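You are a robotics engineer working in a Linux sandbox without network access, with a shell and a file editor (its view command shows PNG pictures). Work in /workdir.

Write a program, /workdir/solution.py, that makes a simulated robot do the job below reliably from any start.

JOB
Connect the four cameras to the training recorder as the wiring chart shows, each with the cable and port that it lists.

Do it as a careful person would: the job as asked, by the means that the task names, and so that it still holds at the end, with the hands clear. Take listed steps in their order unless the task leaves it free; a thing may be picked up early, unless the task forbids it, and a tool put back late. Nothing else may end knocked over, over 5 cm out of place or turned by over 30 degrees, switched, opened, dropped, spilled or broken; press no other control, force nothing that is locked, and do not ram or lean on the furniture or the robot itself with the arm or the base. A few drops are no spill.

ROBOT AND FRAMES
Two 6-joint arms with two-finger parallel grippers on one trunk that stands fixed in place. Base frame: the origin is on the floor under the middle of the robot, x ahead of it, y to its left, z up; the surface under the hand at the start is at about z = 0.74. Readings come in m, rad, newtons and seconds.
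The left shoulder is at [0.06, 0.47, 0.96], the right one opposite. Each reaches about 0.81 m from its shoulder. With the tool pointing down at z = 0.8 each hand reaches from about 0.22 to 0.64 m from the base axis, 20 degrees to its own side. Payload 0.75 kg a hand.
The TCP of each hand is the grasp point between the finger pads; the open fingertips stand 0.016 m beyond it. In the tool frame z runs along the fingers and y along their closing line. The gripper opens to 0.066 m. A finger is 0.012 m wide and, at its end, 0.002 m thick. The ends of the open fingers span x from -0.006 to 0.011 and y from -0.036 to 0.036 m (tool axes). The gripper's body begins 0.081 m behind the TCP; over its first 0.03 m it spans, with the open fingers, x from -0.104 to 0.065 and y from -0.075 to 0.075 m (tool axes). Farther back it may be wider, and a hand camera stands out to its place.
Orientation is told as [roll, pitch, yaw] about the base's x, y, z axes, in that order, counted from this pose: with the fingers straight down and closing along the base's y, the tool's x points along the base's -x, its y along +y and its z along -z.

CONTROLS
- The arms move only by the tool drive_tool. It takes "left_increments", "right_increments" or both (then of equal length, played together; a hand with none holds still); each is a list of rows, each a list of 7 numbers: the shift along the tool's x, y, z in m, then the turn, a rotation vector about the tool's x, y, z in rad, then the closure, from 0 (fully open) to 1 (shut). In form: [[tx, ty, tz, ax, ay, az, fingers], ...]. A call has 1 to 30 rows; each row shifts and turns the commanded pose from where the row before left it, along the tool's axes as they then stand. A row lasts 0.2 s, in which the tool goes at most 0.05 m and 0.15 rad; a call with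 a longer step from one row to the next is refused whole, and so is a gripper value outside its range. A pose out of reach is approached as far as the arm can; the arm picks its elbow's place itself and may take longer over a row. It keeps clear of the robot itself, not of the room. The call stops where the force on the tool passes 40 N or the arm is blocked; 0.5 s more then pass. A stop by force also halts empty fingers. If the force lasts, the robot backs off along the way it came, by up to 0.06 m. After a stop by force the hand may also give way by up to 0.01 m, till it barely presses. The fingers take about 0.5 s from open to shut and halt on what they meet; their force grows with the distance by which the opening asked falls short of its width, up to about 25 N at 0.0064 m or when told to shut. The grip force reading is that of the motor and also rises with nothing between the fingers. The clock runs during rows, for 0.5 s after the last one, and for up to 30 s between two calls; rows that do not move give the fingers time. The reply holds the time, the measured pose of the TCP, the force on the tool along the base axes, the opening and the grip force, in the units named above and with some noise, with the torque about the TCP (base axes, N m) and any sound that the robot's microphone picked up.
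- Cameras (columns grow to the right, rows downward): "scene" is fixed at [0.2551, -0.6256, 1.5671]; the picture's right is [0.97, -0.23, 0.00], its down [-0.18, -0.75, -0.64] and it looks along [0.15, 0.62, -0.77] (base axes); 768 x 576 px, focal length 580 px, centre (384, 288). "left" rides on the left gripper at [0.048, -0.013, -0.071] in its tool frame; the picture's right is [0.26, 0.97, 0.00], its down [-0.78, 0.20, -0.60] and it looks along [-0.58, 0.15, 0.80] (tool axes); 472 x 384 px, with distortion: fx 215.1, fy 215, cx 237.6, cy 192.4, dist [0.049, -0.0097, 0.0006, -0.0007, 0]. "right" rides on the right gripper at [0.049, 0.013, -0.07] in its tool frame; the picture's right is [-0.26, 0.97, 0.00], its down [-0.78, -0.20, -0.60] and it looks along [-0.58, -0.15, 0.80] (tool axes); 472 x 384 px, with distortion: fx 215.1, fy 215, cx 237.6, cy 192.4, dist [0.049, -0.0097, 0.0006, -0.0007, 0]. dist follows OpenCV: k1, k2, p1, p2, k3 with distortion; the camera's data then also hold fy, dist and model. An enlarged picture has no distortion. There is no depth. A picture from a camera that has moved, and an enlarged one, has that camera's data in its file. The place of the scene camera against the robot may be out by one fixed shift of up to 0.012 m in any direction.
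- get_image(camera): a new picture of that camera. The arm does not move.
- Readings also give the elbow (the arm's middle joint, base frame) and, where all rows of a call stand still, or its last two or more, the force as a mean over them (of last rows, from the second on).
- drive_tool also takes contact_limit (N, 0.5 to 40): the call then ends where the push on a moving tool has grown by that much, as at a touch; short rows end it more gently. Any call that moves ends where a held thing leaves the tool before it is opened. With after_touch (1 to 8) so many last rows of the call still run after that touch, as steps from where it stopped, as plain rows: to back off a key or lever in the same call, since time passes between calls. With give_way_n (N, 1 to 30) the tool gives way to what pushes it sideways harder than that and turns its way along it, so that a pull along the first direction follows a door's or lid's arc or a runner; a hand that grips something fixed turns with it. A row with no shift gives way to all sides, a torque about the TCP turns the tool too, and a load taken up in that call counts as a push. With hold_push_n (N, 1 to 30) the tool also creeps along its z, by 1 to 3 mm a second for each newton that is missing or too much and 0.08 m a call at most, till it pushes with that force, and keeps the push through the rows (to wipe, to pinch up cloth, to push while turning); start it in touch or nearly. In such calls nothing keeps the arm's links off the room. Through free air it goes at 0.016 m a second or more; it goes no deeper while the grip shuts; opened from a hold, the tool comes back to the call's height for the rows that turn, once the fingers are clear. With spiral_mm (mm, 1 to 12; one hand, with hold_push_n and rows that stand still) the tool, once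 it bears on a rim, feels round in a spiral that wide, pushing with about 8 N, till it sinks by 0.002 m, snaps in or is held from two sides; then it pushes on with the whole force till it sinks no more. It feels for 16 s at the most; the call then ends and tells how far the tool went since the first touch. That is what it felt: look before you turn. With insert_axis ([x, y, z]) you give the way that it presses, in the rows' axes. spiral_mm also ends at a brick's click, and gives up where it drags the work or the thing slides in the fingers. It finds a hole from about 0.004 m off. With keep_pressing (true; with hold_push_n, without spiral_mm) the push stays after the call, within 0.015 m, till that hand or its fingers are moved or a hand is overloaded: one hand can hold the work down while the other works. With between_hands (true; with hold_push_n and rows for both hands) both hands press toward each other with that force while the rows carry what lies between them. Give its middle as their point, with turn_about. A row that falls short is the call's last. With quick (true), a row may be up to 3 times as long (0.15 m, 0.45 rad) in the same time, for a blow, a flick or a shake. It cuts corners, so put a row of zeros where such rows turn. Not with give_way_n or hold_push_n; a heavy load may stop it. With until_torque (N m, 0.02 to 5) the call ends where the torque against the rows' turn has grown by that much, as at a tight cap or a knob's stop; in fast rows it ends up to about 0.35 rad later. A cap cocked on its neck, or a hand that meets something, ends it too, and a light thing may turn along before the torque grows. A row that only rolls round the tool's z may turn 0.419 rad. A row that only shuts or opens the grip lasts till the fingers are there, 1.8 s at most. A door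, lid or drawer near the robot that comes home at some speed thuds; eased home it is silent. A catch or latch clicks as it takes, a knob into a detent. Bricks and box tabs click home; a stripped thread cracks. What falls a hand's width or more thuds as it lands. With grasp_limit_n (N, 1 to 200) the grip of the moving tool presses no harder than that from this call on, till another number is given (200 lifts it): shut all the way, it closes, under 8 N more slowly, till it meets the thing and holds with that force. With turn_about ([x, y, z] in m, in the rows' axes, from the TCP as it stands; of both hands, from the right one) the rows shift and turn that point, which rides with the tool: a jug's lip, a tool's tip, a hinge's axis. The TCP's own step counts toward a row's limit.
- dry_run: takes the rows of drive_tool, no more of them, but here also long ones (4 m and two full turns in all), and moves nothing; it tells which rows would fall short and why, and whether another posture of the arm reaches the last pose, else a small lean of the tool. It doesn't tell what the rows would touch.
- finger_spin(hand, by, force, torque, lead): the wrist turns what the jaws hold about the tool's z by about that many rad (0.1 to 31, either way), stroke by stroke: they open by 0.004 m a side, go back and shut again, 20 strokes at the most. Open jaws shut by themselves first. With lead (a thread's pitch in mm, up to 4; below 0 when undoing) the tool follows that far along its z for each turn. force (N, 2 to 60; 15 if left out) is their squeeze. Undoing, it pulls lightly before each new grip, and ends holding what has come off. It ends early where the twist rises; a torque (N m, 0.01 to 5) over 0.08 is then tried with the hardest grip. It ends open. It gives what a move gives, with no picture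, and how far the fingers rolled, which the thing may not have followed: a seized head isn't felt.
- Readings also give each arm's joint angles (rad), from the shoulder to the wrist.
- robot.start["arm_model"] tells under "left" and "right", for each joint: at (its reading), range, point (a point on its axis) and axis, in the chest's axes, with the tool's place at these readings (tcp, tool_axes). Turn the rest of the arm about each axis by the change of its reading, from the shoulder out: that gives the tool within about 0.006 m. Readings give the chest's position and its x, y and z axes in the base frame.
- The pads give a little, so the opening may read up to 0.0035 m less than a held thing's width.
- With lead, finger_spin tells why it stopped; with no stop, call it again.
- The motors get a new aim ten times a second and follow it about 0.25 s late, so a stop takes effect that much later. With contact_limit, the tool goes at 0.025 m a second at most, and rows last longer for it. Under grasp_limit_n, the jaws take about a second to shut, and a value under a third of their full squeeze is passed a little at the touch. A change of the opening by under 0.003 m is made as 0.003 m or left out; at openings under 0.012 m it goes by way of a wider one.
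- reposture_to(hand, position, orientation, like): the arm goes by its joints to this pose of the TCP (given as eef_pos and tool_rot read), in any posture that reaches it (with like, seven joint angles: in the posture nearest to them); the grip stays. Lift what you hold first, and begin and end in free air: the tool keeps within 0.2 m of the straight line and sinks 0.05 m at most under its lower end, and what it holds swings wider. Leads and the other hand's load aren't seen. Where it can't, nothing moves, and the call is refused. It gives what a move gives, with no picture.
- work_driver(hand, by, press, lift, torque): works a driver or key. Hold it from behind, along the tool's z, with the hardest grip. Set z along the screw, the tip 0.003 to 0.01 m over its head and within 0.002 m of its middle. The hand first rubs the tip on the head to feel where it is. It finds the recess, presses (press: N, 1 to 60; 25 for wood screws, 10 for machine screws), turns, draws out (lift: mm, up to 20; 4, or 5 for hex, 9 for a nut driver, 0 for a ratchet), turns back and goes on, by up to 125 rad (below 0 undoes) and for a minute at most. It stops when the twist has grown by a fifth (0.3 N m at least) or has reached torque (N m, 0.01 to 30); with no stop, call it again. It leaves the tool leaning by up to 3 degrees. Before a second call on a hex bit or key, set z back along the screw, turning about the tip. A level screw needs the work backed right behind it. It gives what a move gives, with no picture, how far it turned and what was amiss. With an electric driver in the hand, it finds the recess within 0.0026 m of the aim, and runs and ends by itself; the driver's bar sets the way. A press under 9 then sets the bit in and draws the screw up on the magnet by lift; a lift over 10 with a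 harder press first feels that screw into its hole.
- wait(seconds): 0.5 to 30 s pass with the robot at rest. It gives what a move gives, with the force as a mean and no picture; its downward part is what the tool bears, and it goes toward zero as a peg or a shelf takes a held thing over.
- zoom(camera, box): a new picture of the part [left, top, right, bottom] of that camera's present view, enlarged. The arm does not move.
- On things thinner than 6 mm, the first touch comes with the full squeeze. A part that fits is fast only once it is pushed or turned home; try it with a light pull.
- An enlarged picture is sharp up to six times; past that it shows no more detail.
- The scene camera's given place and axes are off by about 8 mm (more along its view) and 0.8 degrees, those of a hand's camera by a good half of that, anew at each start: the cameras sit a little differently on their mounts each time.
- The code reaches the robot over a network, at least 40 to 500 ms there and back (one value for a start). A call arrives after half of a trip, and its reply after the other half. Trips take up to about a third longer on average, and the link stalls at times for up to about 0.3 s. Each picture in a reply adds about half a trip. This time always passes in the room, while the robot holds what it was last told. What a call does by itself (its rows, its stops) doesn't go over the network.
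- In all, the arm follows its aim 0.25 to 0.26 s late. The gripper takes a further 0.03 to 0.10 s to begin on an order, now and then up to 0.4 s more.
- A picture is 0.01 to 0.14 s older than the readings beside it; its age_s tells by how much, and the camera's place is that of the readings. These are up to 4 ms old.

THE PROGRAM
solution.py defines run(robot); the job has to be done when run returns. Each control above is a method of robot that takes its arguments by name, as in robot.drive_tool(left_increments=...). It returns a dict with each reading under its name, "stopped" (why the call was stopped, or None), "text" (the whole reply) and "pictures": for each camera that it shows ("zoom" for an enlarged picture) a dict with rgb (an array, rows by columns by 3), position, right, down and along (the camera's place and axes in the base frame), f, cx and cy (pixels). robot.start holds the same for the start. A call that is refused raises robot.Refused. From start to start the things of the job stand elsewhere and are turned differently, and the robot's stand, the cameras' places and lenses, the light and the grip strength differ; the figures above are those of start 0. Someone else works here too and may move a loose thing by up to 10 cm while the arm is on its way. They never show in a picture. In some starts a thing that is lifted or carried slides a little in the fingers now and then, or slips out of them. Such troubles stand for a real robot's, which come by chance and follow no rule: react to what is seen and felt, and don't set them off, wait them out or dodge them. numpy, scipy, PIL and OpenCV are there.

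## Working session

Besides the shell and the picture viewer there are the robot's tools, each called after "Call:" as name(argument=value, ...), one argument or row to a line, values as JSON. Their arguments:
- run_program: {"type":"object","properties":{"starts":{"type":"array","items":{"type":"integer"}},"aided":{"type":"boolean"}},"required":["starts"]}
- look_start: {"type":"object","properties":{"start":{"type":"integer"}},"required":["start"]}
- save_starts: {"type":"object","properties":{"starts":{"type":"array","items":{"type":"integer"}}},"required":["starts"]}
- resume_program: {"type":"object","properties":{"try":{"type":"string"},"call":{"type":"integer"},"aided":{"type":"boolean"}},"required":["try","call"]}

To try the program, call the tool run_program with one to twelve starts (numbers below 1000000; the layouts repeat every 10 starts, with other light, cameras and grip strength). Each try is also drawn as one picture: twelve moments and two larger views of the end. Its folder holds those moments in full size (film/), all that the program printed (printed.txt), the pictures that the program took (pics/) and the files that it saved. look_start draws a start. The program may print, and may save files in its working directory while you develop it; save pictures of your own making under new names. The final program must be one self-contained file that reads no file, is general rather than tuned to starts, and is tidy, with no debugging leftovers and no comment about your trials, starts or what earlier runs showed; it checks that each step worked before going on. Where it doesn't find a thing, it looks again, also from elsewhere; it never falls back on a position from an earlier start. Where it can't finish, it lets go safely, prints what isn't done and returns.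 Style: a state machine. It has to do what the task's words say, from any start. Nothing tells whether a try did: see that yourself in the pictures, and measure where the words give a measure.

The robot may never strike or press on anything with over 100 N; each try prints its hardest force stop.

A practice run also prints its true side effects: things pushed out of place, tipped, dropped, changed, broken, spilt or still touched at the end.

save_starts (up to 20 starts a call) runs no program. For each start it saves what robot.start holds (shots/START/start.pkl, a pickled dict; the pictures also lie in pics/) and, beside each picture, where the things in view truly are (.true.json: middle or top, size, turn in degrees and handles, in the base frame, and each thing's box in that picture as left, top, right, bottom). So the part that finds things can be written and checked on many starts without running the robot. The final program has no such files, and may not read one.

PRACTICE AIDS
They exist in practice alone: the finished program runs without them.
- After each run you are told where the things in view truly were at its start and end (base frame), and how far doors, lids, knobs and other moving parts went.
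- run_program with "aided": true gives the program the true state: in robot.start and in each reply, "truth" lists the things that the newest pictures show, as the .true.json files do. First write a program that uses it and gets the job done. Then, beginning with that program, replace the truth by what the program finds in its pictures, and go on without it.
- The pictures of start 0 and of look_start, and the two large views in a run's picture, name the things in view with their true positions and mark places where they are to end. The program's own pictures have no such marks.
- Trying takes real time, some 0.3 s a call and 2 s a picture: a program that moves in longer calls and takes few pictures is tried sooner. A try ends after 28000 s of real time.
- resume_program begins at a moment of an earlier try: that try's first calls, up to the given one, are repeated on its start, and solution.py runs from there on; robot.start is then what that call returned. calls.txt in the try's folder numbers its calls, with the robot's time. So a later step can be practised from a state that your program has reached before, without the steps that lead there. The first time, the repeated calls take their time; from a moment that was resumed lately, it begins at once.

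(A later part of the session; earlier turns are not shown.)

```bash
cd /workdir; sed -n 1,420p src/60_job.py
```

```text
# ---------------------------------------------------------------- the job

CABLE_COUNT = 4
MOST_PICKS, MOST_TUCKS = 110, 8
MOST_GAP = 3 * MM
CARRY_Z = TABLE_Z + 0.085
LIGHT_PINCH = 3
CHART_LOOKS = ((0, 0.995), (0, 0.95), (0, 1.05), (0.1, 1.0), (-0.1, 1.0), (0, 0.9), (0, 1.12))
LOOKOUTS = ((0.49, 0.3), (0.49, 0.04), (0.49, -0.3), (0.49, -0.1), (0.52, 0.2), (0.53, 0.37),
            (0.52, -0.2), (0.53, -0.37), (0.55, 0.01))
RAKINGS = ((0, 1.5), (16, 0.8), (0, 0))
WAGGING = (0.02, 0.045, 0, -0.045, -0.02, 0.02, 0.045, 0, -0.045, 0)


class Job:
    """The state machine: each state is a method that returns the next one, or None at the end."""

    def __init__(self, robot):
        readings = dict(robot.start)
        self.hands = [Hand(robot, side, readings) for side in ('left', 'right')]
        self.hand = self.hands[0]
        self.cables, self.sockets, self.sights, self.views, self.hooks = [], [], [], [], []
        self.chart_looks, self.lookouts = CHART_LOOKS, []
        self.pick = self.seen = self.held = self.target = self.broken_step = None
        self.picks_left, self.tucks_left, self.tries_left = MOST_PICKS, MOST_TUCKS, 0
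        self.face_depth, self.leaning = 0.0, None

    def run(self):
        state = self.calibrate
        while state:
            checkpoint(self, state)  #D
            try:
                state = state()
            except Exception as error:
                say('MISHAP', __import__('traceback').format_exc())  #D
                print(f'The step "{state.__name__}" failed: {error}')
                self.broken_step, state = state, {self.recover: self.finish, self.finish: None}.get(state, self.recover)

    # ------------------------------------------------------------ helpers

    def park(self, hand):
        return hand.go(tool_pose([0.27, 0.4 * hand.sign, 1.08]))

    def use(self, hand):
        if hand is not self.hand:
            self.park(self.hand)
        self.hand = hand
        return hand

    def plan(self, sightings):
        return [pick for sighting in sightings for pick in plan_picks(sighting, self.hands, self.views)]

    def begin(self, picks):
        """The state that begins the best of the picks."""
        self.pick, self.tries_left = min(picks, key=lambda pick: pick.cost), 3
        return self.rake if self.pick.grip is RAKE else self.tug if self.pick.tail else self.approach

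    @property
    def devices(self):
        return [box for socket in self.sockets if socket.pose for box in socket.boxes]

    @property
    def bench_middle(self):
        """The middle of the free bench before the devices."""
        return np.array([np.mean([socket.pose.t[0] for socket in self.sockets if socket.pose]) - 0.17, 0, TABLE_Z])

    def note_sockets(self, view, seen, shift, angle):
        """Add what a picture shows of the sockets, to within so much (m, rad), to what is known."""
        for socket, pose in seen.items():
            socket.pose = socket.pose or pose
            self.sights.append(Sight(self.hand, view, socket, pose, shift, angle))
        if seen:
            reconcile(self.hands, self.sights)
        self.note_obstacles()

    def note_obstacles(self):
        for hand in self.hands:
            hand.obstacles = [STAND] + self.devices

    @property
    def tip(self):
        """The held plug's tip in the socket's frame: depth, aside and up, in mm."""
        return (self.target.inverse @ self.hand.pose @ self.held)(NOSE_TIP) / MM

    @property
    def depth(self):
        """How far the tip is past the face as that was felt, in mm."""
        return self.tip[0] - self.face_depth

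    @property
    def snapped(self):
        """Whether the plug has been heard to go home."""
        return 'snap' in self.hand.heard or 'click' in self.hand.heard

    def aimed(self, depth, aside, up):
        """The tool's pose that puts the tip there."""
        return at_socket(self.target, self.held, depth * MM, aside * MM, up * MM)

    def push(self, poses, inward, upward=0.0):
        """Follow the poses with the tip pushing (N); False if the arm was stopped."""
        return self.hand.follow(poses, self.target.R @ [inward, 0, upward], self.held(NOSE_TIP), 0) is not None

    def shove(self, way, limit, done):
        """Wag the plug inward (way 1) or outward (-1) until done(), with more force, up to limit(), where it stalls."""
        force = 5
        for _ in range(20):
            if done() or force > limit():
                break
            depth, aside, up = self.tip
            self.push([self.aimed(depth + way * 0.45 * (k + 1), aside, up) @ Pose(R=turn(Z * wag * 0.6))
                       for k, wag in enumerate(WAGGING[:5] + (0,))], way * force)
            dbg('shove', way * force, np.round(self.tip, 1), np.round(self.target.step_to(self.hand.pose @ self.held)[3:] / DEG, 1), self.hand.readings[self.hand.side + '_ft_force'])  #D
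            force += 1 if way * (self.tip[0] - depth) > 1.6 else 4
        self.hand.relax()
        return done()

    def well_held(self):
        """Whether the fingers hold the boot squarely by its sides, so that it can be plugged in."""
        offset = self.pick.grip.held.step_to(self.held)
        return (abs(self.hand.width - BOOT_WIDTH + MM) < 1.3 * MM and abs(offset[3]) < 5 * DEG and offset[2] > -4 * MM
                and self.pick.grip.tilt == self.pick.final.tilt
                and insertion_cost(self.hand, self.pick.socket, self.held) < np.inf)

    def fit_held(self, view, least_share, wide=False):
        """Measure how the plug sits between the fingers; True if it shows there."""
        model = plug_model(self.pick.cable, view.near_finger)
        starts = [np.zeros(6)]
        if wide:
            starts += [np.r_[x * MM, 0, z * MM, 0, pitch, 0]
                       for x, z, pitch in lattice([-5, 0, 5], [0, -4], [-0.25, 0, 0.25, 0.5])]
            starts += [np.r_[0, 0, 0, roll, 0, 0] for roll in (-0.75, -0.4, 0.4, 0.75, 1.57)]
            starts += [self.held.step_to(self.pick.grip.tool.inverse)]
        fit = max((fit_edges(view, model, view.tool @ self.held.nudged(start), [3 * MM] * 3 + [0.08, 0.15, 0.08],
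                             (14, 10, 7, 5, 3, 2, 2)) for start in starts), key=lambda fit: fit.count)
        dbg('held', fit.count, round(fit.share, 2), fmt(self.pick.grip.held.inverse @ view.tool.inverse @ fit.pose), 'w', self.hand.width)  #D
        shot(view, 'held', fit.pose)  #D
        if fit.share < 0.7 and not wide:
            return self.fit_held(view, least_share, True)
        if fit.share < least_share or fit.count < 40:
            return False
        self.held = view.tool.inverse @ fit.pose
        return True

    def measure_loose(self, rough, zoom, shift, span):
        """Measure the picked cable's plug near a rough pose, and note its roll. Gives the picture, the pose that
        the plug would have if it lay flat at its height, and its pitch; None if it does not show."""
        cable = self.pick.cable
        view = self.hand.look(rough(BOOT_MIDDLE), zoom)
        fit = fit_plug(view, cable, rough, shift, span, self.seen)
        dbg('lying' if zoom < 3 else 'high', fit.count, round(fit.share, 2), fmt(fit.pose))  #D
        shot(view, 'lying' if zoom < 3 else 'high', fit.pose)  #D
        if fit.share < 0.4:
            return None
        self.seen, cable.roll = fit.pose, roll_of(fit.pose)
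        flat = level(fit.pose(BOOT_MIDDLE) - Z * rise_for(cable.roll), fit.pose.heading) @ Pose(-BOOT_MIDDLE)
        return view, flat, np.clip(-fit.pose.R[2, 0], -0.3, 0.3)

    def fit_lying(self, shift, span):
        """Measure the plug just below the fingers anew; the picture, or None if it does not show."""
        pick, measured = self.pick, self.measure_loose(self.pick.plug, 2.8, shift, span)
        if measured is None:
            return None
        view, flat, pitch = measured
        pick.sighting.pose = flat
        pick.plug = flat @ pitched(pitch) if can_take(self.hand, flat @ pitched(pitch), pick.grip, 0) else flat
        return view

    def look_down(self, hand, point):
        """A picture of the bench around a point, from high above it; None if the hand does not get there."""
        lean = np.arctan2(max(0.08 - point[1] * hand.sign, -0.02), 0.4)
        self.use(hand).open_to(FULL_OPENING, 0)
        if not hand.go(hand.vantage(point - Y * hand.sign * 0.05, 0.42, 10 * DEG, 0, lean + 7 * DEG)):
            return None
        return hand.look(point + X * 0.03, 2.0)

    def pinch_cable(self, cable, spot, grip):
        """Come down on a stretch of cable in steps, finding it anew, and pinch it.
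        Gives its pose and the tool's, or None if the fingers do not hold it."""
        hand = self.hand
        spot, over, down = (spot @ Pose(BOOT_MIDDLE), *(Pose(-BOOT_MIDDLE) @ grip.placed(opening) for opening in (0.02, 4 * MM)))
        for height, reach in ((0.05, 0.015), (0.018, 0.007)):
            hand.open_to(0.02 if height < 0.03 else FULL_OPENING, 0)
            if not hand.go((spot @ over).shifted(Z * height)):
                return None
            view = hand.look(spot.t, 2.4)
            spot = find_cable(view, cable, spot, reach)
            shot(view, 'tug', *[spot @ Pose(-BOOT_MIDDLE)] if spot else [])  #D
            if spot is None:
                return None
        tool = spot @ over
        hand.place(tool.shifted(Z * 0.011), 1.5 * MM, 2)
        hand.place(tool.shifted(-Z * 2 * MM), 2 * MM, 2)
        if hand.width > 0.024 or hand.pose.distance(tool)[0] > 8 * MM:
            dbg('tug blocked', hand.width, np.round(hand.pose.step_to(tool) * 1e3, 1))  #D
            return None
        if grip.roll:
            tool = spot @ down
            hand.follow([tool.shifted(-Z * 2 * MM)], -Z * 3, rest=0)
        hand.pinch()
        dbg('tug width', hand.width, hand.readings[hand.side + '_grip_force'], np.round(hand.pose.step_to(tool) * 1e3, 1))  #D
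        return (spot, tool) if 1.5 * MM < hand.width < 9 * MM else None

    def open_gently(self):
        """Open the fingers in small steps, so that they push no other cable aside, and raise them."""
        width = self.hand.width
        if self.hand.closure > 1 - 0.022 / FULL_OPENING:
            self.hand.open_to(max(0.018, width + 4 * MM))
            self.hand.open_to(max(0.024, width + 8 * MM))
        self.hand.glide(self.hand.pose.shifted(Z * 0.02))

    def leave(self):
        """Let go and take the fingers out from among the cables."""
        self.open_gently()
        self.hand.glide(backed(self.hand.pose, 0.03), 0.02)

    def set_down(self, places, takers):
        """Bring the plug down at the best of the places, if possible rolled back toward lying flat, and where it suits
        one of the takers, each a hand with a grip. Gives the place, and whether it got there."""
        hand = self.hand
        roll = 0 if self.pick.tail else self.pick.grip.held.step_to(self.held)[3]
        best = np.clip(roll, -35 * DEG, 35 * DEG) * (abs(roll) < 60 * DEG)
        ways = sorted(((cost + 3 * abs(mended - best) + 9 * (not wanted), place, mended, wanted) for cost, place in places
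                       for mended in {best, 0} for wanted in (takers, [])), key=lambda way: way[0])
        place, mended = next(((place, mended) for _, place, mended, wanted in ways
                              if can_leave(hand, self.held @ rolled(mended - roll), place, wanted)), (self.pick.plug, 0))
        say('lay down', 'back' if place is self.pick.plug else '', fmt(place), 'mend', round(mended / DEG))  #D
        tool = (place @ (self.held @ rolled(mended - roll)).inverse).shifted(Z * (MM + 8 * MM * abs(mended)))
        return place, hand.go(tool.shifted(Z * 0.02), CARRY_Z - 0.02) and hand.glide(tool, 6 * MM)

    # ------------------------------------------------------------ getting to know the place

    def calibrate(self):
        self.park(self.hands[1])
        for hand in self.hands:
            self.use(hand).open_to(FULL_OPENING)
            for x, y, z in ((0.33, 0.12, 0.93), (0.3, 0.25, 0.88), (0.33, 0.04, 0.88), (0.3, 0.4, 0.9)):
                if hand.go(tool_pose([x, y * hand.sign, z], 0, -12 * DEG)) and hand.calibrate():
                    break
            dbg('calibrated', hand.side, fmt(hand.offset), hand.white)  #D
        return self.read_chart

    def read_chart(self):
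        """Both hands look at the chart; its level bars also tell how each is twisted."""
        rows = []
        for hand in self.hands[::-1]:
            self.use(hand)
            for y, z in self.chart_looks:
                if not hand.go(hand.vantage(np.array([0.7, y, z]), 0.48, 88 * DEG)):
                    continue
                seen, slants = chart_rows(hand.look(np.array([0.7, y, z - 0.04]), 1.5))
                rows += [row for row in seen if all(abs(wrap(row[1] - known[1])) > 10 * DEG for known in rows)]
                dbg('chart', hand.side, np.array([row[1] for row in seen]) / DEG, np.array(slants) / DEG)  #D
                if len(slants) > 1:
                    tool, J = hand.chain.forward(hand.joints)
                    hand.bias[5] -= np.median(slants) * (J[3:, 5] @ tool.R[:, 2])
                    if len(rows) >= CABLE_COUNT:
                        break
        self.cables = [Cable(row, [other[1] for other in rows]) for row in rows]
        self.sockets = [socket for cable in self.cables for socket in cable.sockets]
        self.chart_looks, self.lookouts, self.sights = self.chart_looks[2:], list(LOOKOUTS), []
        return self.find_devices if len(rows) > 1 else self.finish

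    def find_devices(self):
        """Look along the bench until every socket has shown."""
        while self.lookouts and not all(socket.pose for socket in self.sockets):
            point = np.array([*self.lookouts.pop(0), SOCKET_Z + 0.01])
            hand = self.use(self.hands[int(point[1] < 0)])
            if not hand.go(hand.vantage(point, 0.34, 57 * DEG)):
                continue
            for aside in (Y * 0.08, -Y * 0.08):
                view = hand.look(point + aside, 2.4)
                faces = [Pose(point + aside + X * depth) for depth in (-0.05, 0, 0.05)]
                seen = identify_sockets(view, self.sockets, faces, (0.16, 0.05))
                dbg('far', point[1], [socket.name for socket in seen])  #D
                self.note_sockets(view, seen, 12 * MM, 4 * DEG)
        return self.measure_sockets

    def measure_sockets(self):
        """Each hand looks closely, from two sides, at the cameras' sockets and the recorder's ports on its side."""
        wanted = [socket for socket in self.sockets if socket.pose and not socket.measured]
        for hand in self.hands[::-1]:
            looked = set()
            for socket in sorted(wanted, key=lambda s: -s.pose.t[1] * hand.sign):
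                for wish in (20, -20) if socket.pose.t[1] * hand.sign > -0.1 else ():
                    for pose in islice(hand.close_vantages(socket.pose.t, wish * hand.sign), 0, 9, 3):
                        if (socket, wish) in looked or not self.use(hand).go(pose):
                            continue
                        view = hand.look(socket.pose(Z * (-0.008 if socket.framed else 0.012)), 2.3)
                        seen = identify_sockets(view, self.sockets, [socket.pose], (0.06, 0.035))
                        dbg('near', hand.side, [(s.name, fmt(p)) for s, p in seen.items()])  #D
                        self.note_sockets(view, seen, 0.7 * MM, 0.6 * DEG)
                        for other in seen:
                            other.measured = True
                            looked.add((other, wish))
        dbg('sockets', [(s.name, fmt(s.pose)) for s in self.sockets if s.pose])  #D
        for socket in self.sockets:
            socket.pose = socket.pose if socket.measured else None
        self.sights = [sight for sight in self.sights if sight.socket.measured]
        missing = [socket for socket in self.sockets if not socket.measured]
        if missing and self.lookouts:
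            return self.find_devices
        if missing and len(self.chart_looks) > 2:
            return self.read_chart
        return self.sort_out if len(missing) < len(self.sockets) else self.finish

    def sort_out(self):
        """See how the cables lie, and set their turns. The near ones come first, as the others might sweep them over
        the bench's front edge; but one that lies under another waits for it, or its plug would be carried round that.
        One that lies among the devices is drawn out early, before there are plugs for it to catch on."""
        self.note_obstacles()
        views = list(filter(None, (self.look_down(hand, self.bench_middle + Y * 0.34 * hand.sign) for hand in self.hands[::-1])))
        for k, view in enumerate(views): shot(view, f'sort{k}')  #D
        over, lanes = crossings(views, self.cables), {cable: lane_of(views, cable, self.bench_middle) for cable in self.cables}
        middle = np.median(list(lanes.values()))
        for (upper, lower), point in over.items():
            other = over.get((lower, upper))
            if other is not None and abs(point[1]) < abs(other[1]):
                self.hooks.append(Hook(upper, lower, (point + other) / 2))
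            elif lanes[upper] > lanes[lower]:
                lanes[upper], lanes[lower] = middle, middle + MM
        for place, cable in enumerate(sorted(self.cables, key=lanes.get)):
            cable.turn, cable.astray = place, among_devices(views, cable, self.bench_middle)
        say('order', [cable.name for cable in sorted(self.cables, key=lanes.get)], [[c.name for c in h.cables] for h in self.hooks])  #D
        return self.survey

    def unhook(self):
        """Move the plugs of two cables that are hooked into each other, one at a time, until they are apart."""
        hook, self.views, sightings = self.hooks[0], [], []
        hook.moves_left -= 1
        for y in (0.11 * self.hand.sign, -0.11 * self.hand.sign):
            view = self.look_down(self.hand, self.bench_middle + Y * y)
            if view:
                self.views.append(view)
                sightings += [plug for cable in hook.cables for plug in loose_plugs(self.views, cable, self.devices)]
                dbg('survey', self.hand.side, y, [(s.cable.name, round(s.doubt, 1), *np.round(s.pose.t[:2], 3), round(s.pose.heading / DEG)) for s in sightings])  #D
        ends = hook.ends(sightings)
        move = ends and hook.moves_left > 0 and hook.next_move(*ends, self.bench_middle[0] + 0.11)
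        if move:
            move[0].cable.goal = move[1]
            dbg('goal', move[0].cable.name, fmt(move[1]))  #D
        picks = self.plan(move[:1]) if move else []
        if picks:
            return self.begin(picks)
        for cable in self.hooks.pop(0).cables:
            cable.goal, cable.laid, cable.tried = None, [], []
            cable.open_sockets[0].begun = False
        return self.survey

    # ------------------------------------------------------------ fetching a plug

    def survey(self):
        """Look over the bench and choose the next plug. The cameras come first, so that no loose end is dragged
        under the recorder's leads."""
        cables = [cable for cable in self.cables if cable.open_sockets]
        if self.hand.readings['time_s'] > globals().get('TIME_CAP', 1400): return self.finish  #D
        if not cables or self.picks_left <= 0:
            return self.check_stand
        if self.hooks:
            return self.unhook
        self.picks_left -= 1
        self.note_obstacles()
        due = [cable.open_sockets[0] for cable in cables]
        due = [socket for socket in due if socket.begun] or [socket for socket in due if not socket.framed] or due
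        self.views, picks, own = [], [], self.hand.sign
        for x, y in ((0, 0.11), (0, -0.11), (-0.1, 0), (0.08, 0), (0, 0.34), (-0.1, 0.25), (0, 0.55),
                     (0, -0.34), (-0.1, -0.25), (0, -0.55)):
            point = self.bench_middle + [x, y * own, 0]
            view = self.look_down(self.hands[int(point[1] < 0)] if abs(y) > 0.2 else self.hand, point)
            if view is None:
                continue
            self.views.append(view)
            sightings = [plug for cable in cables for plug in loose_plugs(self.views, cable, self.devices)]
            dbg('survey', self.hand.side, x, y * own, [(s.cable.name, round(s.doubt, 1), *np.round(s.pose.t[:2], 3), round(s.pose.heading / DEG)) for s in sightings])  #D
            shot(self.views[-1], 'survey', *[s.pose for s in sightings])  #D
            picks += self.plan(sightings)
            sure = {pick.socket for pick in picks if pick.doubt < 4}
            unseen = any(cable.seats and cable.open_sockets[0] not in sure for cable in cables)
            if len(self.views) > 1 + unseen and sure.intersection(due):
                break
        else:
            picks += self.plan([end for socket in due for end in hidden_ends(self.views, socket.cable)])
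            dbg('hidden', sorted({(p.cable.name, *np.round(p.origin[:2], 2)) for p in picks}))  #D
        if not picks:
            self.picks_left -= 10
            return self.inspect
        return self.begin(rescuing(picks) if all(cable.seats for cable in cables) else picks)

    def approach(self):
        """Hover over the plug, and find it in the closer view; a curl of cable can look like one from afar."""
        pick, hand = self.pick, self.use(self.pick.hand)
        say('pick', pick.socket.name, hand.side, pick.grip.name, f'direct{pick.final.tilt}' if pick.final else f'relay{pick.tail}', np.round(pick.plug.t[:2], 3), round(pick.plug.heading / DEG), round(pick.cost, 1))  #D
        hand.open_to(FULL_OPENING, 0)
        if not hand.go(pick.hover):
            return self.let_go
        view = hand.look(pick.plug(BOOT_MIDDLE), 1.7)
        self.views.append(view)
        sightings = sorted(loose_plugs(self.views, pick.cable, self.devices, pick.plug),
                           key=lambda sighting: np.linalg.norm(sighting.pose.t - pick.plug.t))[:1]
        shot(view, 'hover', *[s.pose for s in sightings])  #D
        dbg('hover', [round(s.doubt, 1) for s in sightings])  #D
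        measured = sightings and self.measure_loose(sightings[0].pose, 4, 5 * MM, 4)
        if not measured:
            pick.cable.mirages.append(pick.origin)
            return self.let_go
        pick.sighting = sightings[0]
        pick.sighting.pose = measured[1]
        return self.choose

    def choose(self):
        """Choose the hand and the grip by what has just been seen of the plug."""
        pick, hand, picks = self.pick, self.hand, self.plan([self.pick.sighting])
        if not picks:
            pick.tail = None
            return self.let_go
        self.pick = min(picks, key=lambda other: other.cost + (7.5 - 2 * self.tries_left) * (other.hand is not hand))
        self.pick.regrips_left, self.tries_left = pick.regrips_left, self.tries_left - 1
        shift, angle = pick.hover.distance(self.pick.hover)
        if self.pick.tail or self.pick.grip is RAKE:
```

```bash
cd /workdir; sed -n 420,800p src/60_job.py
```

```text
        if self.pick.tail or self.pick.grip is RAKE:
            return self.begin([self.pick])
        if self.pick.hand is not hand or ((angle > 0.7 or shift > 0.08) and self.tries_left > 0):
            return self.approach if self.tries_left >= 0 else self.let_go
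        return self.grasp

    def tug(self):
        """Pinch the cable behind a plug that cannot be taken itself, and draw the plug out along it.
        The pinch is so light that a cable that is fast somewhere slides through it."""
        pick, hand = self.pick, self.use(self.pick.hand)
        say('tug', pick.socket.name, hand.side, pick.tail, pick.grip.name, np.round(pick.plug.t[:2], 3), fmt(pick.spot), round(pick.cost, 1))  #D
        pinched = self.pinch_cable(pick.cable, pick.spot, pick.grip)
        if pinched is None:
            return self.let_go
        spot, tool = pinched
        pick.socket.begun = True
        self.held = tool.inverse @ spot @ Pose(X * pick.tail * 0.01 - CONE_END)
        hand.glide(tool.shifted(Z * 6 * MM))
        pick.cable.roll = np.clip(pick.cable.roll, -60 * DEG, 60 * DEG)
        hand.pinch(LIGHT_PINCH)
        way = [tool.shifted(Z * 0.008 - spot.R[:, 0] * back) for back in np.arange(0, 0.081, 0.01)]
        hand.move(list(takewhile(hand.can, way)) or way[:1])
        pick.plug = level((hand.pose @ self.held).t, spot.heading)
        return self.lay_down

    def rake(self):
        """Draw a plug away from the foot of the stand with the shut fingertips: the fingers cannot get round it there,
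        and other cables would sweep it over the bench's edge. While it stays, try elsewhere on its cable, and lower."""
        pick, hand = self.pick, self.use(self.pick.hand)
        say('rake', pick.socket.name, hand.side, np.round(pick.plug.t[:2], 3), round(pick.plug.heading / DEG), round(pick.cost, 1))  #D
        hand.open_to(FULL_OPENING, 0)
        measured = hand.go(backed(pick.spot @ RAKE.tool, 0.06)) and self.measure_loose(pick.plug, 2.8, 0.015, 12)
        if not measured or measured[1](BOOT_MIDDLE)[0] > RAKE_BEFORE + 0.01:
            return self.let_go
        back, height = np.array(RAKINGS[-self.tries_left]) * MM
        pick.plug, self.tries_left = measured[1], self.tries_left - 1
        tool = rake_spot(pick.plug @ Pose(-X * back), hand.pose.heading - hand.read_pose.heading) @ RAKE.tool
        hand.open_to(0)
        hand.place(tool.shifted([0.012, 0, 0.015]), 1.5 * MM, 2)
        hand.move([tool.shifted(np.array([x, 0, z]) * MM) for x, z in ((9, 12), (6, 9.5), (3.5, 7), (1.5, 4.5), (0, 2.5))])
        dbg('on', np.round((hand.pose.t - tool.t) * 1e3, 1), fmt(hand.pose), fmt(hand.read_pose))  #D
        tool = tool.shifted(X * (hand.pose.t - tool.t))
        hand.glide(tool.shifted(Z * 2 * height), 2 * MM)
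        dbg('low', np.round((hand.pose.t - tool.t) * 1e3, 1), hand.readings[hand.side + '_ft_force'])  #D
        shot(hand.look(tool.t, 2.8), 'rake')  #D
        hand.move([tool.shifted([ahead, 0, height]) for ahead in np.arange(4 * MM, NEAREST_PLACE - tool.t[0], 6 * MM)])
        dbg('raked', np.round((hand.pose.t - tool.t) * 1e3, 1))  #D
        shot(hand.look(hand.pose.t, 2.8), 'raked')  #D
        hand.glide(backed(hand.pose, 0.02))
        hand.open_to(FULL_OPENING, 0)
        return self.rake if self.tries_left > 0 else self.let_go

    def grasp(self):
        """Come down on the plug in steps, measuring it anew, and pinch it."""
        pick, hand, grip = self.pick, self.hand, self.pick.grip
        dbg('grasp', pick.socket.name, grip.name, fmt(pick.plug))  #D
        if not hand.go(backed(pick.plug @ grip.tool, 0.045)):
            return self.let_go
        planned, view = grip.cost_at(pick.cable.roll), self.fit_lying(0.015, 12)
        if view is None:
            return self.let_go
        if self.tries_left >= 0 and grip.cost_at(pick.cable.roll) > planned + 3:
            hand.glide(backed(hand.pose, 0.04))
            return self.choose
        _, opening, back = grip.fitted(view, other_things(view, pick.cable, pick.plug), pick.plug)
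        tool = grip.placed(opening, back, pick.cable.roll)
        dbg('opening', opening, back)  #D
        hand.open_to(opening, 0)
        if not hand.glide((pick.plug @ tool).shifted(Z * 0.014)) or self.fit_lying(5 * MM, 4) is None:
            return self.let_go
        hand.place((pick.plug @ tool).shifted(Z * 0.011), 1.5 * MM, 2)
        hand.place(pick.plug @ tool, 1.5 * MM, 2)
        dbg('down', np.round(hand.pose.step_to(pick.plug @ tool) * 1e3, 1))  #D
        if hand.pose.distance(pick.plug @ tool)[0] > 4 * MM:
            hand.glide((pick.plug @ tool).shifted(Z * 7 * MM))
            hand.open_to(grip.span + 3 * MM)
            hand.glide(pick.plug @ tool, 3 * MM)
            hand.relax()
            dbg('down again', np.round(hand.pose.step_to(pick.plug @ tool) * 1e3, 1))  #D
        if grip.roll:
            hand.follow([pick.plug @ grip.placed(BOOT_WIDTH - 3 * MM, back, pick.cable.roll)], -Z * 3, rest=0)
        hand.pinch()
        self.held = grip.held @ Pose(X * back) @ rolled(np.round((pick.cable.roll - grip.roll) / (90 * DEG)) * 90 * DEG)
        return self.lift

    def lift(self):
        """Raise the plug, out from under the stand first, and see how it is held."""
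        hand = self.hand
        dbg('width', hand.width)  #D
        if hand.width < 7 * MM:
            return self.let_go
        self.pick.socket.begun = True
        out = X * max(0, STAND_X + 0.03 - (hand.pose @ self.held)(NOSE_TIP)[0])
        hand.move([hand.pose.shifted(out * share + Z * up) for share, up in ((0.5, 0.006), (1, 0.012), (1, 0.025))])
        seen = self.fit_held(hand.look((hand.pose @ self.held)(-X * 8 * MM), 4), 0.45)
        self.tries_left = 4
        if not self.pick.final:
            return self.lay_down
        return self.carry if seen and self.well_held() else self.regrip

    def regrip(self):
        """Set the plug down and take it anew. One that a twisted cable would roll over stays lightly pinched
        and pressed on the bench while the fingers slide over it."""
        pick, hand = self.pick, self.hand
        pick.regrips_left -= 1
        if pick.regrips_left < 0 or hand.width < BOOT_HEIGHT or (hand.width > BOOT_WIDTH + MM and pick.cable.twisted):
            return self.lay_down
        say('regrip')  #D
        place, reached = self.set_down(nearby_places(pick, self.views, pick.plug), [(hand, pick.final)])
        if not reached:
            return self.let_go
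        pick.plug, pick.grip = level(np.r_[(hand.pose @ self.held).t[:2], LYING_Z], place.heading), pick.final
        if not pick.cable.twisted:
            self.open_gently()
            hand.open_to(FULL_OPENING, 0)
            return self.grasp
        hand.pinch(LIGHT_PINCH)
        hand.follow(hand.pose.line_to((pick.plug @ pick.grip.tool).shifted(-Z * MM), 2 * MM, 0.06), -Z * 6, rest=2)
        dbg('slid', np.round(hand.pose.step_to(pick.plug @ pick.grip.tool) / np.repeat([MM, DEG], 3), 1), hand.width)  #D
        hand.relax()
        hand.pinch()
        self.held = pick.grip.held
        return self.lift

    def lay_down(self):
        """Put the plug where it is wanted, or where it is easier to take for this hand or the other."""
        pick, cable = self.pick, self.pick.cable
        if cable.goal:
            place, _ = self.set_down(nearby_places(pick, self.views, cable.goal), [])
        else:
            place, _ = self.set_down(resting_places(pick, self.views), next_takers(pick, self.hands))
        if cable.astray:
            cable.astray = pick.socket.begun = False
        cable.laid.append(place.t)
        cable.roll = 0.0 if pick.tail else cable.roll
        return self.let_go

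    def give_up(self):
        """This hand does not get the plug in as it holds it now."""
        say('give up')  #D
        self.pick.socket.setbacks[self.hand.side] += 1
        return self.lay_down

    def let_go(self):
        """Leave the plug; a way that has left it where it was will not be the first choice again."""
        say('let go')  #D
        self.pick.cable.tried.append((self.pick.origin, self.pick.tail))
        self.leave()
        return self.survey

    # ------------------------------------------------------------ plugging in

    def carry(self):
        hand = self.hand
        self.target = self.pick.socket.pose
        if hand.go(at_socket(self.target, self.held, -0.04, 0, 0.01), CARRY_Z):
            return self.align
        return self.give_up

    def align(self):
        """Close in on the socket, low and a little to its side so that the camera sees both it and the plug."""
        hand, socket = self.hand, self.pick.socket
        self.tries_left -= 1
        for gap, aside in ((26, 6), (11, 4)):
            if not hand.glide(self.aimed(-gap, -aside * hand.sign, -3)):
                return self.give_up
            view = hand.look(((hand.pose @ self.held).t + self.target.t) / 2, 3.4)
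            if hand.width < 7 * MM:
                return self.let_go
            if gap > 20 and not self.fit_held(view, 0.55):
                return self.give_up
            if gap > 20 and not self.well_held():
                return self.regrip
            plug = view.tool @ self.held
            hidden = view.fingers | grow(view.mask(plug(NOSE), plug(BOOT)) | view.coloured & (view.saturation > 0.3), 3)
            places = match_sockets(view, self.target, socket.framed, hidden, [(gap / 2 + 2) * MM] * 2)
            fit = fit_edges(view, socket_model(socket.framed, hidden), places[0][1],
                            [8 * MM] * 3 + [0.015] * 3, (6, 4, 3, 2)) if places else Fit(self.target)
            dbg('socket', places and round(places[0][0], 2), fit.count, round(fit.share, 2), fmt(fit.pose), 'tip', np.round((fit.pose.inverse @ plug)(NOSE_TIP) * 1e3, 1))  #D
            shot(view, 'align', plug, socket=fit.pose)  #D
            if fit.share > 0.6:
                self.note_sockets(view, {socket: fit.pose}, 0.4 * MM, 10 * DEG)
                self.target = Pose(self.sights[-1].pose.t, socket.pose.R)
            elif gap > 20:
                return self.align if self.tries_left > 0 else self.give_up
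        return self.enter

    def enter(self):
        """Touch the face just above the socket, and wag the tip down over it until it slips in."""
        hand = self.hand
        hand.heard, self.face_depth = '', 0.0
        hand.move([self.aimed(-8, 0, 6.5), self.aimed(-5.5, 0, 5.5), self.aimed(-3, 0, 4.5)])
        trace = [self.tip]  #D
        if hand.follow([self.aimed(-0.5, 0, 4), self.aimed(1.2, 0, 3.5)], rest=0) is None:
            return self.withdraw
        trace += [self.tip]  #D
        self.push([self.aimed(1.2, 0, 3.5)], 2.5)
        trace += [self.tip]  #D
        self.face_depth = np.clip(self.tip[0], -1.5, 2.8)
        for goal in (-0.3, -0.3, -1.3, 1.2):
            depth, aside, up = self.tip
            if depth > self.face_depth + (1.8 if up < 2.5 else 4):
                break
            self.push([self.aimed(self.face_depth + 1.2 * share, aside * (1 - share), up + (goal - up) * share)
                       @ Pose(R=turn(Z * wag)) for share, wag in zip(np.linspace(0.1, 1, 10), WAGGING)],
                      2.5, np.clip(goal - up, -0.5, 0.5))
            trace += [self.tip]  #D
        dbg('enter', *np.round(trace, 1))  #D
        return self.seat

    def seat(self):
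        """Push straight on until the latch is heard or the plug is all the way in; hard only where it is well in."""
        def limit():
            return np.clip(3 * self.depth, 8, 30) if self.depth < full + 0.5 else 16 * (self.depth < full + 9)

        full = SEATED_DEPTH / MM
        if self.shove(1, limit, lambda: self.snapped):
            self.shove(1, lambda: 13, lambda: self.depth > full - 0.8)
        elif self.depth < full - 0.8 or np.abs(self.tip[1:]).max() > 2.5:
            return self.withdraw
        depth, aside, up = self.tip
        self.push([self.aimed(depth + step, aside, up) for step in (1, 2)], 8)
        dbg('pressed', np.round(self.tip, 1))  #D
        self.hand.relax()
        return self.release

    def withdraw(self):
        """Draw the plug back for another try. One that sticks in the socket is let go and looked at."""
        hand = self.hand
        say('not home', np.round(self.tip, 1))  #D
        shot(hand.look(self.target.t, 4), 'stuck', hand.pose @ self.held, socket=self.target)  #D
        if not self.shove(-1, lambda: 30, lambda: self.depth < 2):
            self.tries_left -= 1
            return self.seat if self.tries_left > 0 else self.release
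        hand.follow(hand.pose.line_to(self.aimed(-12, *self.tip[1:]), 4 * MM, 0.1), rest=3)
        if hand.width < BOOT_HEIGHT - MM:
            return self.release
        return self.align if self.tries_left > 0 else self.give_up

    def release(self):
        hand = self.hand
        say('home', self.pick.socket.name, np.round(self.tip, 1), 'face', round(self.face_depth, 1))  #D
        hand.open_to(0.024)
        hand.follow(hand.pose.line_to(backed(hand.pose, 0.03), 0.01, 0.1) + [backed(hand.pose, 0.05), backed(hand.pose, 0.07)])
        hand.open_to(FULL_OPENING)
        return self.verify

    def verify(self):
        """See how the plug stands in its socket."""
        socket = self.pick.socket
        plug = standing_plug(self.hand.look(socket.pose(BOOT_MIDDLE), 2.8), socket)
        if not plug: say('not seen')  #D
        socket.filled, socket.proud = self.snapped or bool(plug), bool(plug) and socket.gap_to(plug) > MOST_GAP
        if socket.filled:
            socket.cable.laid, socket.cable.roll = [], 0.0
        return self.press_home if socket.proud and self.picks_left > 0 else self.survey

    def press_home(self):
        """Pinch a plug that stands proud of its socket, to push it in."""
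        socket = next(socket for socket in self.sockets if socket.proud)
        say('proud', socket.name)  #D
        self.picks_left, self.tries_left, socket.filled = self.picks_left - 5, 3, False
        self.note_obstacles()
        ways, socket.filled, socket.proud = inserters(socket, self.hands), True, False
        if not ways:
            return self.survey
        hand, grip = min(ways, key=ways.get)
        self.use(hand).open_to(FULL_OPENING, 0)
        plug = hand.go(backed(socket.pose @ grip.tool, 0.05)) and standing_plug(hand.look(socket.pose(BOOT_MIDDLE), 2.8), socket)
        if not plug or socket.gap_to(plug) < MOST_GAP:
            return self.survey
        plug, socket.filled = Pose(plug.t, socket.pose.R), False
        self.pick = Pick(Sighting(socket.cable, plug, [], 0), socket, hand, grip, plug, 0, 0, grip)
        self.target, self.held, self.face_depth, hand.heard = plug @ Pose(X * socket.gap_to(plug)), grip.held, 0.0, ''
        hand.open_to(0.026)
        for distance in (0.015, 0):
            hand.place(backed(plug @ grip.tool, distance), 1.5 * MM, 2)
        hand.pinch()
        return self.seat

    # ------------------------------------------------------------ ending

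    def check_stand(self):
        """Look back along the foot of the stand for a loop of cable that leans on it."""
        self.note_obstacles()
        for hand in sorted(self.hands, key=lambda hand: hand is not self.hand):
            point = STAND_FOOT + Y * 0.16 * hand.sign
            poses = (hand.vantage(point, distance, slope * DEG, heading * DEG)
                     for heading, distance, slope in product((180, 160, -160, 140, -140), (0.24, 0.2), (68, 60)))
            self.use(hand).open_to(FULL_OPENING, 0)
            if not any(hand.go(pose) for pose in islice((pose for pose in poses if hand.can(pose, 0.012)), 4)):
                continue
            view = hand.look(point, 1.1)
            shot(view, 'back')  #D
            for cable in self.cables:
                apex = leaning_point(view, cable)
                if apex is not None:
                    self.leaning = cable, apex
                    return self.tuck if self.tucks_left > 0 else self.inspect
        self.leaning = None
        return self.inspect

    def tuck(self):
        """Draw a leaning loop off the stand by one of its legs, and let it back, low, into the gap underneath."""
        (cable, apex), self.tucks_left = self.leaning, self.tucks_left - 1
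        hand = self.hands[int(apex[1] < 0)]
        view = self.look_down(hand, np.array([STAND_X + 0.08, apex[1], TABLE_Z]))
        ways = leg_pinches(view, cable, hand, apex) if view else []
        if not ways:
            return self.check_stand
        _, spot, grip = min(ways, key=lambda way: way[0])
        say('tuck', cable.name, fmt(spot), grip.name)  #D
        shot(view, 'tuck', spot)  #D
        cable.tried.append((spot.t, None))
        pinched = self.pinch_cable(cable, spot, grip)
        if pinched:
            spot, tool = pinched
            away = spot.R[:, 0] * np.sign(spot.R[0, 0])
            dipped = Pose(spot.t + Z * 2 * MM, turn(np.cross(away, Z) * 10 * DEG)) @ tool.shifted(-spot.t)
            hand.relax()
            for backs in ((0.01, 0.02, 0.03, 0.04), np.arange(0.035, -0.001, -0.005)):
                way = [dipped.shifted(away * back) for back in backs]
                hand.move(list(takewhile(lambda pose: hand.can(pose, 0), way)) or [hand.pose])
        self.leave()
        return self.check_stand

    def inspect(self):
        """See that every plug still stands in its socket, all the way in."""
        plugs, begun = {}, [socket for socket in self.sockets if socket.begun]
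        for socket in sorted(begun, key=lambda s: -s.pose.t[1] * self.hand.sign):
            hand = self.hands[int(socket.pose.t[1] < 0)]
            for pose in islice(hand.close_vantages(socket.pose.t), 0, 12, 3):
                if not plugs.get(socket) and self.use(hand).go(pose):
                    hand.open_to(FULL_OPENING)
                    view = hand.look(socket.pose(BOOT_MIDDLE), 2.0)
                    shot(view, 'inspect', socket.pose)  #D
                    plugs = {other: plugs.get(other) or standing_plug(view, other) for other in begun}
        for socket in begun:
            socket.filled = bool(plugs.get(socket))
            socket.proud = socket.filled and socket.gap_to(plugs[socket]) > MOST_GAP
            if not socket.filled: say('unplugged', socket.name)  #D
        if self.picks_left <= 0:
            return self.finish
        if any(socket.proud for socket in begun):
            return self.press_home
        return self.survey if any(cable.open_sockets for cable in self.cables) else self.finish

    def recover(self):
        """After a step that has broken off: let go, and look again."""
        self.picks_left, self.hooks = self.picks_left - 20, []
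        for cable in self.cables:
            cable.goal = None
        self.leave()
        if self.picks_left <= 0:
            return self.finish
        first_steps = (self.calibrate, self.read_chart, self.find_devices, self.measure_sockets)
        return self.broken_step if self.broken_step in first_steps else self.survey

    def finish(self):
        if len(self.cables) < CABLE_COUNT:
            print(f'Not done: only {len(self.cables)} rows of the chart could be read.')
        for socket in self.sockets:
            if socket.proud or not socket.filled:
                print(f'Not done: {socket.name} is not connected.')
        if self.leaning:
            print(f'Not done: the {self.leaning[0].name} cable may still lean on the stand.')
        for hand in self.hands:
            self.park(hand)


def run(robot):
    Job(robot).run()
```

```bash
cd /workdir; cat dev/brief.py; python3 dev/brief.py 068_start353 | cut -c1-200 | head -120
```

```text
import sys,glob,re
for d in sorted(glob.glob(f'/workdir/runs/{sys.argv[1]}*')):
    lo=int(sys.argv[2]) if len(sys.argv)>2 else 0; hi=int(sys.argv[3]) if len(sys.argv)>3 else 1e9
    print('==',d.split('/')[-1]); cur=''; 
    for l in open(d+'/dbg.txt'):
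        if not l.startswith('['): continue
        n=int(l[1:l.index(']')]); t=l[l.index(']')+1:].strip()
        if not lo<=n<=hi: continue
        t=re.sub(r"the (\w)\w+ cable's (?:recorder )?(\w)\w+",lambda m:m.group(1).upper()+m.group(2),t); t=re.sub(r'\s+',' ',t).replace('[ ','[').replace(', ',',').replace('0.','.').replace('left','L').replace('right','R').replace('direct','d').replace('relay0','r')
        if t.startswith(('## pick','## tug','## rake')):
            t=re.sub(r'\[[^\]]*\] ypr \[(\S+) [^\]]*\]',r'\1',t); t=re.sub(r' \S+$','',t)
            if cur: print(cur)
            cur=f'{n} '+t[3:].replace('pick ','')
        elif t.startswith('## lay'): cur+=' >'+re.sub(r'## lay down\s*(back)?\s*\[(\S+) (\S+) \S+\s*\] ypr \[(\S+) .*',r'\1(\2\3\4)',t)
        elif t.startswith('## home'): cur+=' HOME'
        elif t.startswith('## let go'): pass
        elif t.startswith('## regrip'): cur+=' RG'
        elif t.startswith('##'): cur+=' '+t[3:]
        elif t.startswith('[stopped'): cur+=' !stop'
        elif 'out of reach' in t: cur+=' !short'
        elif t.startswith('no route'): cur+=' !route'
        elif t.startswith('-- grasp'): cur+=' g'
        elif t.startswith('-- lift'): cur+=' l'
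        elif t.startswith('-- enter'): cur+=' e'
        elif t.startswith('-- inspect'): cur+=' INSPECT'
        elif t.startswith('tug width'): cur+=' w'+t.split()[2]
    print(re.sub(r'( !route)+',' !route',cur))
== 068_start353
 order ['red','green','purple','orange'] [['orange','red'],['purple','green']]
66 Rc L (25,0,0) r [.272 .037] -92 g l >(394.35.1-67.7)
89 Oc L (25,0,0) r [.4 .094] -68 g l >(337.161.4-77.7)
118 Pc R (25,0,9) r [.241 -.069] 96 g l >(40.5-9.967.5)
146 Rc L (21,0,0) d21 [.393 .052] -64 g l e HOME
185 Gc L (25,-30,-9) d25 [.367 -.023] 72 g l RG >(365.2-5.29.1) g l RG >(381.428.37.8) g
234 Gc L (25,0,0) d25 [.428 .016] -4 g l e HOME
275 Pc R (21,0,0) d21 [.347 -.043] 56 g l >(41.-4.45.)
298 Pc R (25,0,0) r [.408 -.039] 44 g l >(41.-30.-45.)
326 Pc R (25,0,0) r [.413 -.291] -32 g l >(37.-36.-45.)
348 Pc R (25,0,0) r [.37 -.358] -36 g l >(41.-22.15.)
371 Pc R (25,0,0) r [.408 -.218] 4 g l >(41.-14.3.)
393 Pc R (25,0,0) r [.407 -.141] 24 g l >(33.-2.75.)
415 tug Pc R 1 (8,0,0) [.34 -.015] 56. w.0032 >(41.4.45.)
435 Pc R (21,0,0) d21 [.417 .045] 36 g l >(27.-24.-9.)
475 Oc L (25,0,0) r [.334 .067] -80 g l >(35.-8.-75.)
504 Oc R (21,0,0) d21 [.35 -.08] -76 g l !stop give up >(41.-14.-6.)
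528 Oc R (21,0,0) d21 [.35 -.071] -76 g l e HOME
584 tug Op L 7 (8,0,0) [.462 .034] -36. w.0038 >(41.-4.-45.)
607 rake Rp L [.204 .026] -100
618 rake Rp L [.206 .027] -100
627 tug Op R 9 (8,0,12) [.491 -.166] -6. w.004 >(41.-12.-75.)
649 tug Op R 7 (8,0,12) [.488 -.159] -56. w.004 >(33.-12.-9.)
670 Op R (40,0,9) d40 [.441 -.211] -80 g l give up >(37.-32.-9.)
715 Op R (25,0,0) d25 [.283 -.342] 80
725 Op R (25,-30,-9) d25 [.246 -.112] -68
742 Op R (25,-30,-17) d25 [.242 -.112] -60
769 Op R (25,-30,-9) d25 [.243 -.107] -76
796 Op R (25,-30,-9) d25 [.243 -.106] -76
823 tug Op R 1 (8,0,-12) [.215 -.275] -117.3
849 tug Op R 1 (-30,25,0) [.24 -.115] -7. w.0079 >(33.-4.-3.)
869 Op R (25,0,0) d25 [.328 -.104] -32 g l e HOME
928 Gp R (25,0,0) r [.34 -.244] -68 g l >(41.4.45.)
951 Gp L (25,0,0) d25 [.42 .025] 28 g l e HOME
1006 Rp L (40,-30,-9) d40 [.237 .059] -80 g l e !stop HOME INSPECT unplugged Pc INSPECT unplugged Pc INSPECT unplugged Pc INSPECT unplugged Pc INSPECT unplugged Pc INSPECT unplugged Pc INSPECT unplugg
```

```bash
cd /workdir; awk '{n=$0; sub(/^\[/,"",n); n=n+0} n>=270 && n<=350' runs/068_start353/dbg.txt | cut -c1-220 | grep -v "^\[[0-9 ]*\] *--" | head -90; python3 dev/story.py 068_start353 265 560 4 600
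```

```text
[270] shows the green cable's camera 0.99 5933 95 1.0 [ 0.6  0.1 -0.6]
[272] survey left 0 0.11 [('purple', 1.0, 0.344, -0.042, 56), ('orange', 0, 0.334, 0.064, -80), ('orange', 0, 0.445, 0.111, -64), ('red', 0, 0.244, 0.074, -72)]
[274] survey left 0 -0.11 [('purple', 0.3, 0.347, -0.043, 56), ('orange', 1.0, 0.336, 0.064, -80), ('green', 0, 0.381, -0.134, -48)]
[275] ## pick the purple cable's camera right (21, 0, 0) direct21 [ 0.347 -0.043] 56 79.4
[277] hover [0.9]
[278] high 96 0.68 [340.8 -43.1 755. ] ypr [59.3  2.4 80.6]
[278] grasp the purple cable's camera (25, 0, -9) [340.8 -43.  753.5] ypr [59.3  0.   0. ]
[280] lying 96 0.8 [345.  -36.7 746.4] ypr [60.7 -1.  90.3]
[280] opening 0.025849999999999998 0
[282] lying 129 0.76 [344.9 -37.  746.8] ypr [60.7 -0.8 89.9]
[284] down [ 0.6 -0.4  0.   2.   3.6 -0. ]
[286] width 0.0097
[288] held 47 0.28 [ 0.8 -0.3  2.7] ypr [-0.3 -2.  88.7] w 0.0097
[288] held 67 0.4 [ 4.7 -0.6  1.5] ypr [ 0.5 -4.  89.6] w 0.0097
[288] ## lay down  [410.  -40.  745.5] ypr [45.  0.  0.] mend 0
[290] ## let go
[296] survey right 0 -0.11 [('purple', 0.8, 0.408, -0.039, 44), ('orange', 1.0, 0.334, 0.068, -80), ('green', 0, 0.436, -0.128, -52)]
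[298] survey right 0 0.11 [('orange', 0, 0.335, 0.068, -80), ('orange', 0, 0.445, 0.116, -64), ('red', 0, 0.244, 0.077, -72)]
[298] ## pick the purple cable's camera right (25, 0, 0) relay0 [ 0.408 -0.039] 44 12.8
[300] hover [0.9]
[301] high 95 0.68 [410.6 -40.7 745.9] ypr [42.6 -1.7 84.5]
[301] grasp the purple cable's camera (25, 0, 0) [410.6 -40.7 743.8] ypr [42.6  0.   0. ]
[303] lying 94 0.75 [411.  -40.3 746. ] ypr [43.3 -2.  90.2]
[303] opening 0.025849999999999998 0
[305] lying 106 0.71 [410.3 -41.1 746.8] ypr [43.1 -1.1 89.6]
[307] down [-0.3  0.2  0.  -2.5 -6.3 -4.8]
[308] width 0.0097
[310] held 120 0.73 [ 0.4 -0.   1. ] ypr [ 0.3 -0.1 89.4] w 0.0097
[310] ## lay down  [ 410.  -300.   745.5] ypr [-45.   0.   0.] mend 0
[312] ## let go
[318] survey right 0 -0.11 [('orange', 1.0, 0.333, 0.068, -80), ('green', 0, 0.371, -0.302, -80), ('red', 0.7, 0.285, 0.045, -64)]
[320] survey right 0 0.11 [('orange', 0, 0.335, 0.068, -80), ('orange', 0, 0.446, 0.117, -60), ('red', 0, 0.286, 0.045, -64)]
[322] survey right -0.1 0 [('orange', 0, 0.444, 0.116, -64), ('orange', 0.1, 0.334, 0.069, -80), ('red', 0.1, 0.286, 0.046, -64)]
[324] survey right 0.08 0 [('orange', 0, 0.445, 0.115, -64), ('orange', 0, 0.334, 0.067, -80)]
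[326] survey right 0 -0.34 [('purple', 0.2, 0.413, -0.291, -32), ('green', 0, 0.374, -0.303, -80)]
[326] ## pick the purple cable's camera right (25, 0, 0) relay0 [ 0.413 -0.291] -32 11.4
[328] hover [0.2]
[329] high 118 0.87 [ 414.  -293.3  748.4] ypr [-37.2  -6.4  87.3]
[329] grasp the purple cable's camera (25, 0, 0) [ 414.1 -293.3  745.6] ypr [-37.2   0.    0. ]
[331] lying 109 0.85 [ 414.2 -293.5  748.6] ypr [-37.1  -6.6  89.4]
[331] opening 0.025849999999999998 0
[333] lying 145 0.89 [ 414.5 -293.5  749.2] ypr [-36.7  -6.3  90.2]
[335] down [-0.  -0.4  1.4  4.1 -4.4  1.2]
[336] width 0.0097
[338] held 148 0.9 [ 0.7 -0.1  0. ] ypr [ -0.1   0.3 -90.3] w 0.0097
[338] ## lay down  [ 370.  -360.   745.5] ypr [-45.   0.   0.] mend 0
[340] ## let go
[346] survey right 0 -0.11 [('purple', 0.2, 0.37, -0.358, -36), ('orange', 1.2, 0.334, 0.068, -80), ('green', 0, 0.332, -0.282, -84), ('red', 0, 0.284, 0.046, -64)]
[348] survey right 0 0.11 [('orange', 0, 0.335, 0.068, -80), ('orange', 0, 0.446, 0.116, -60), ('red', 0, 0.286, 0.046, -64)]
[348] ## pick the purple cable's camera right (25, 0, 0) relay0 [ 0.37  -0.358] -36 13.4
[350] hover [0.3]
```

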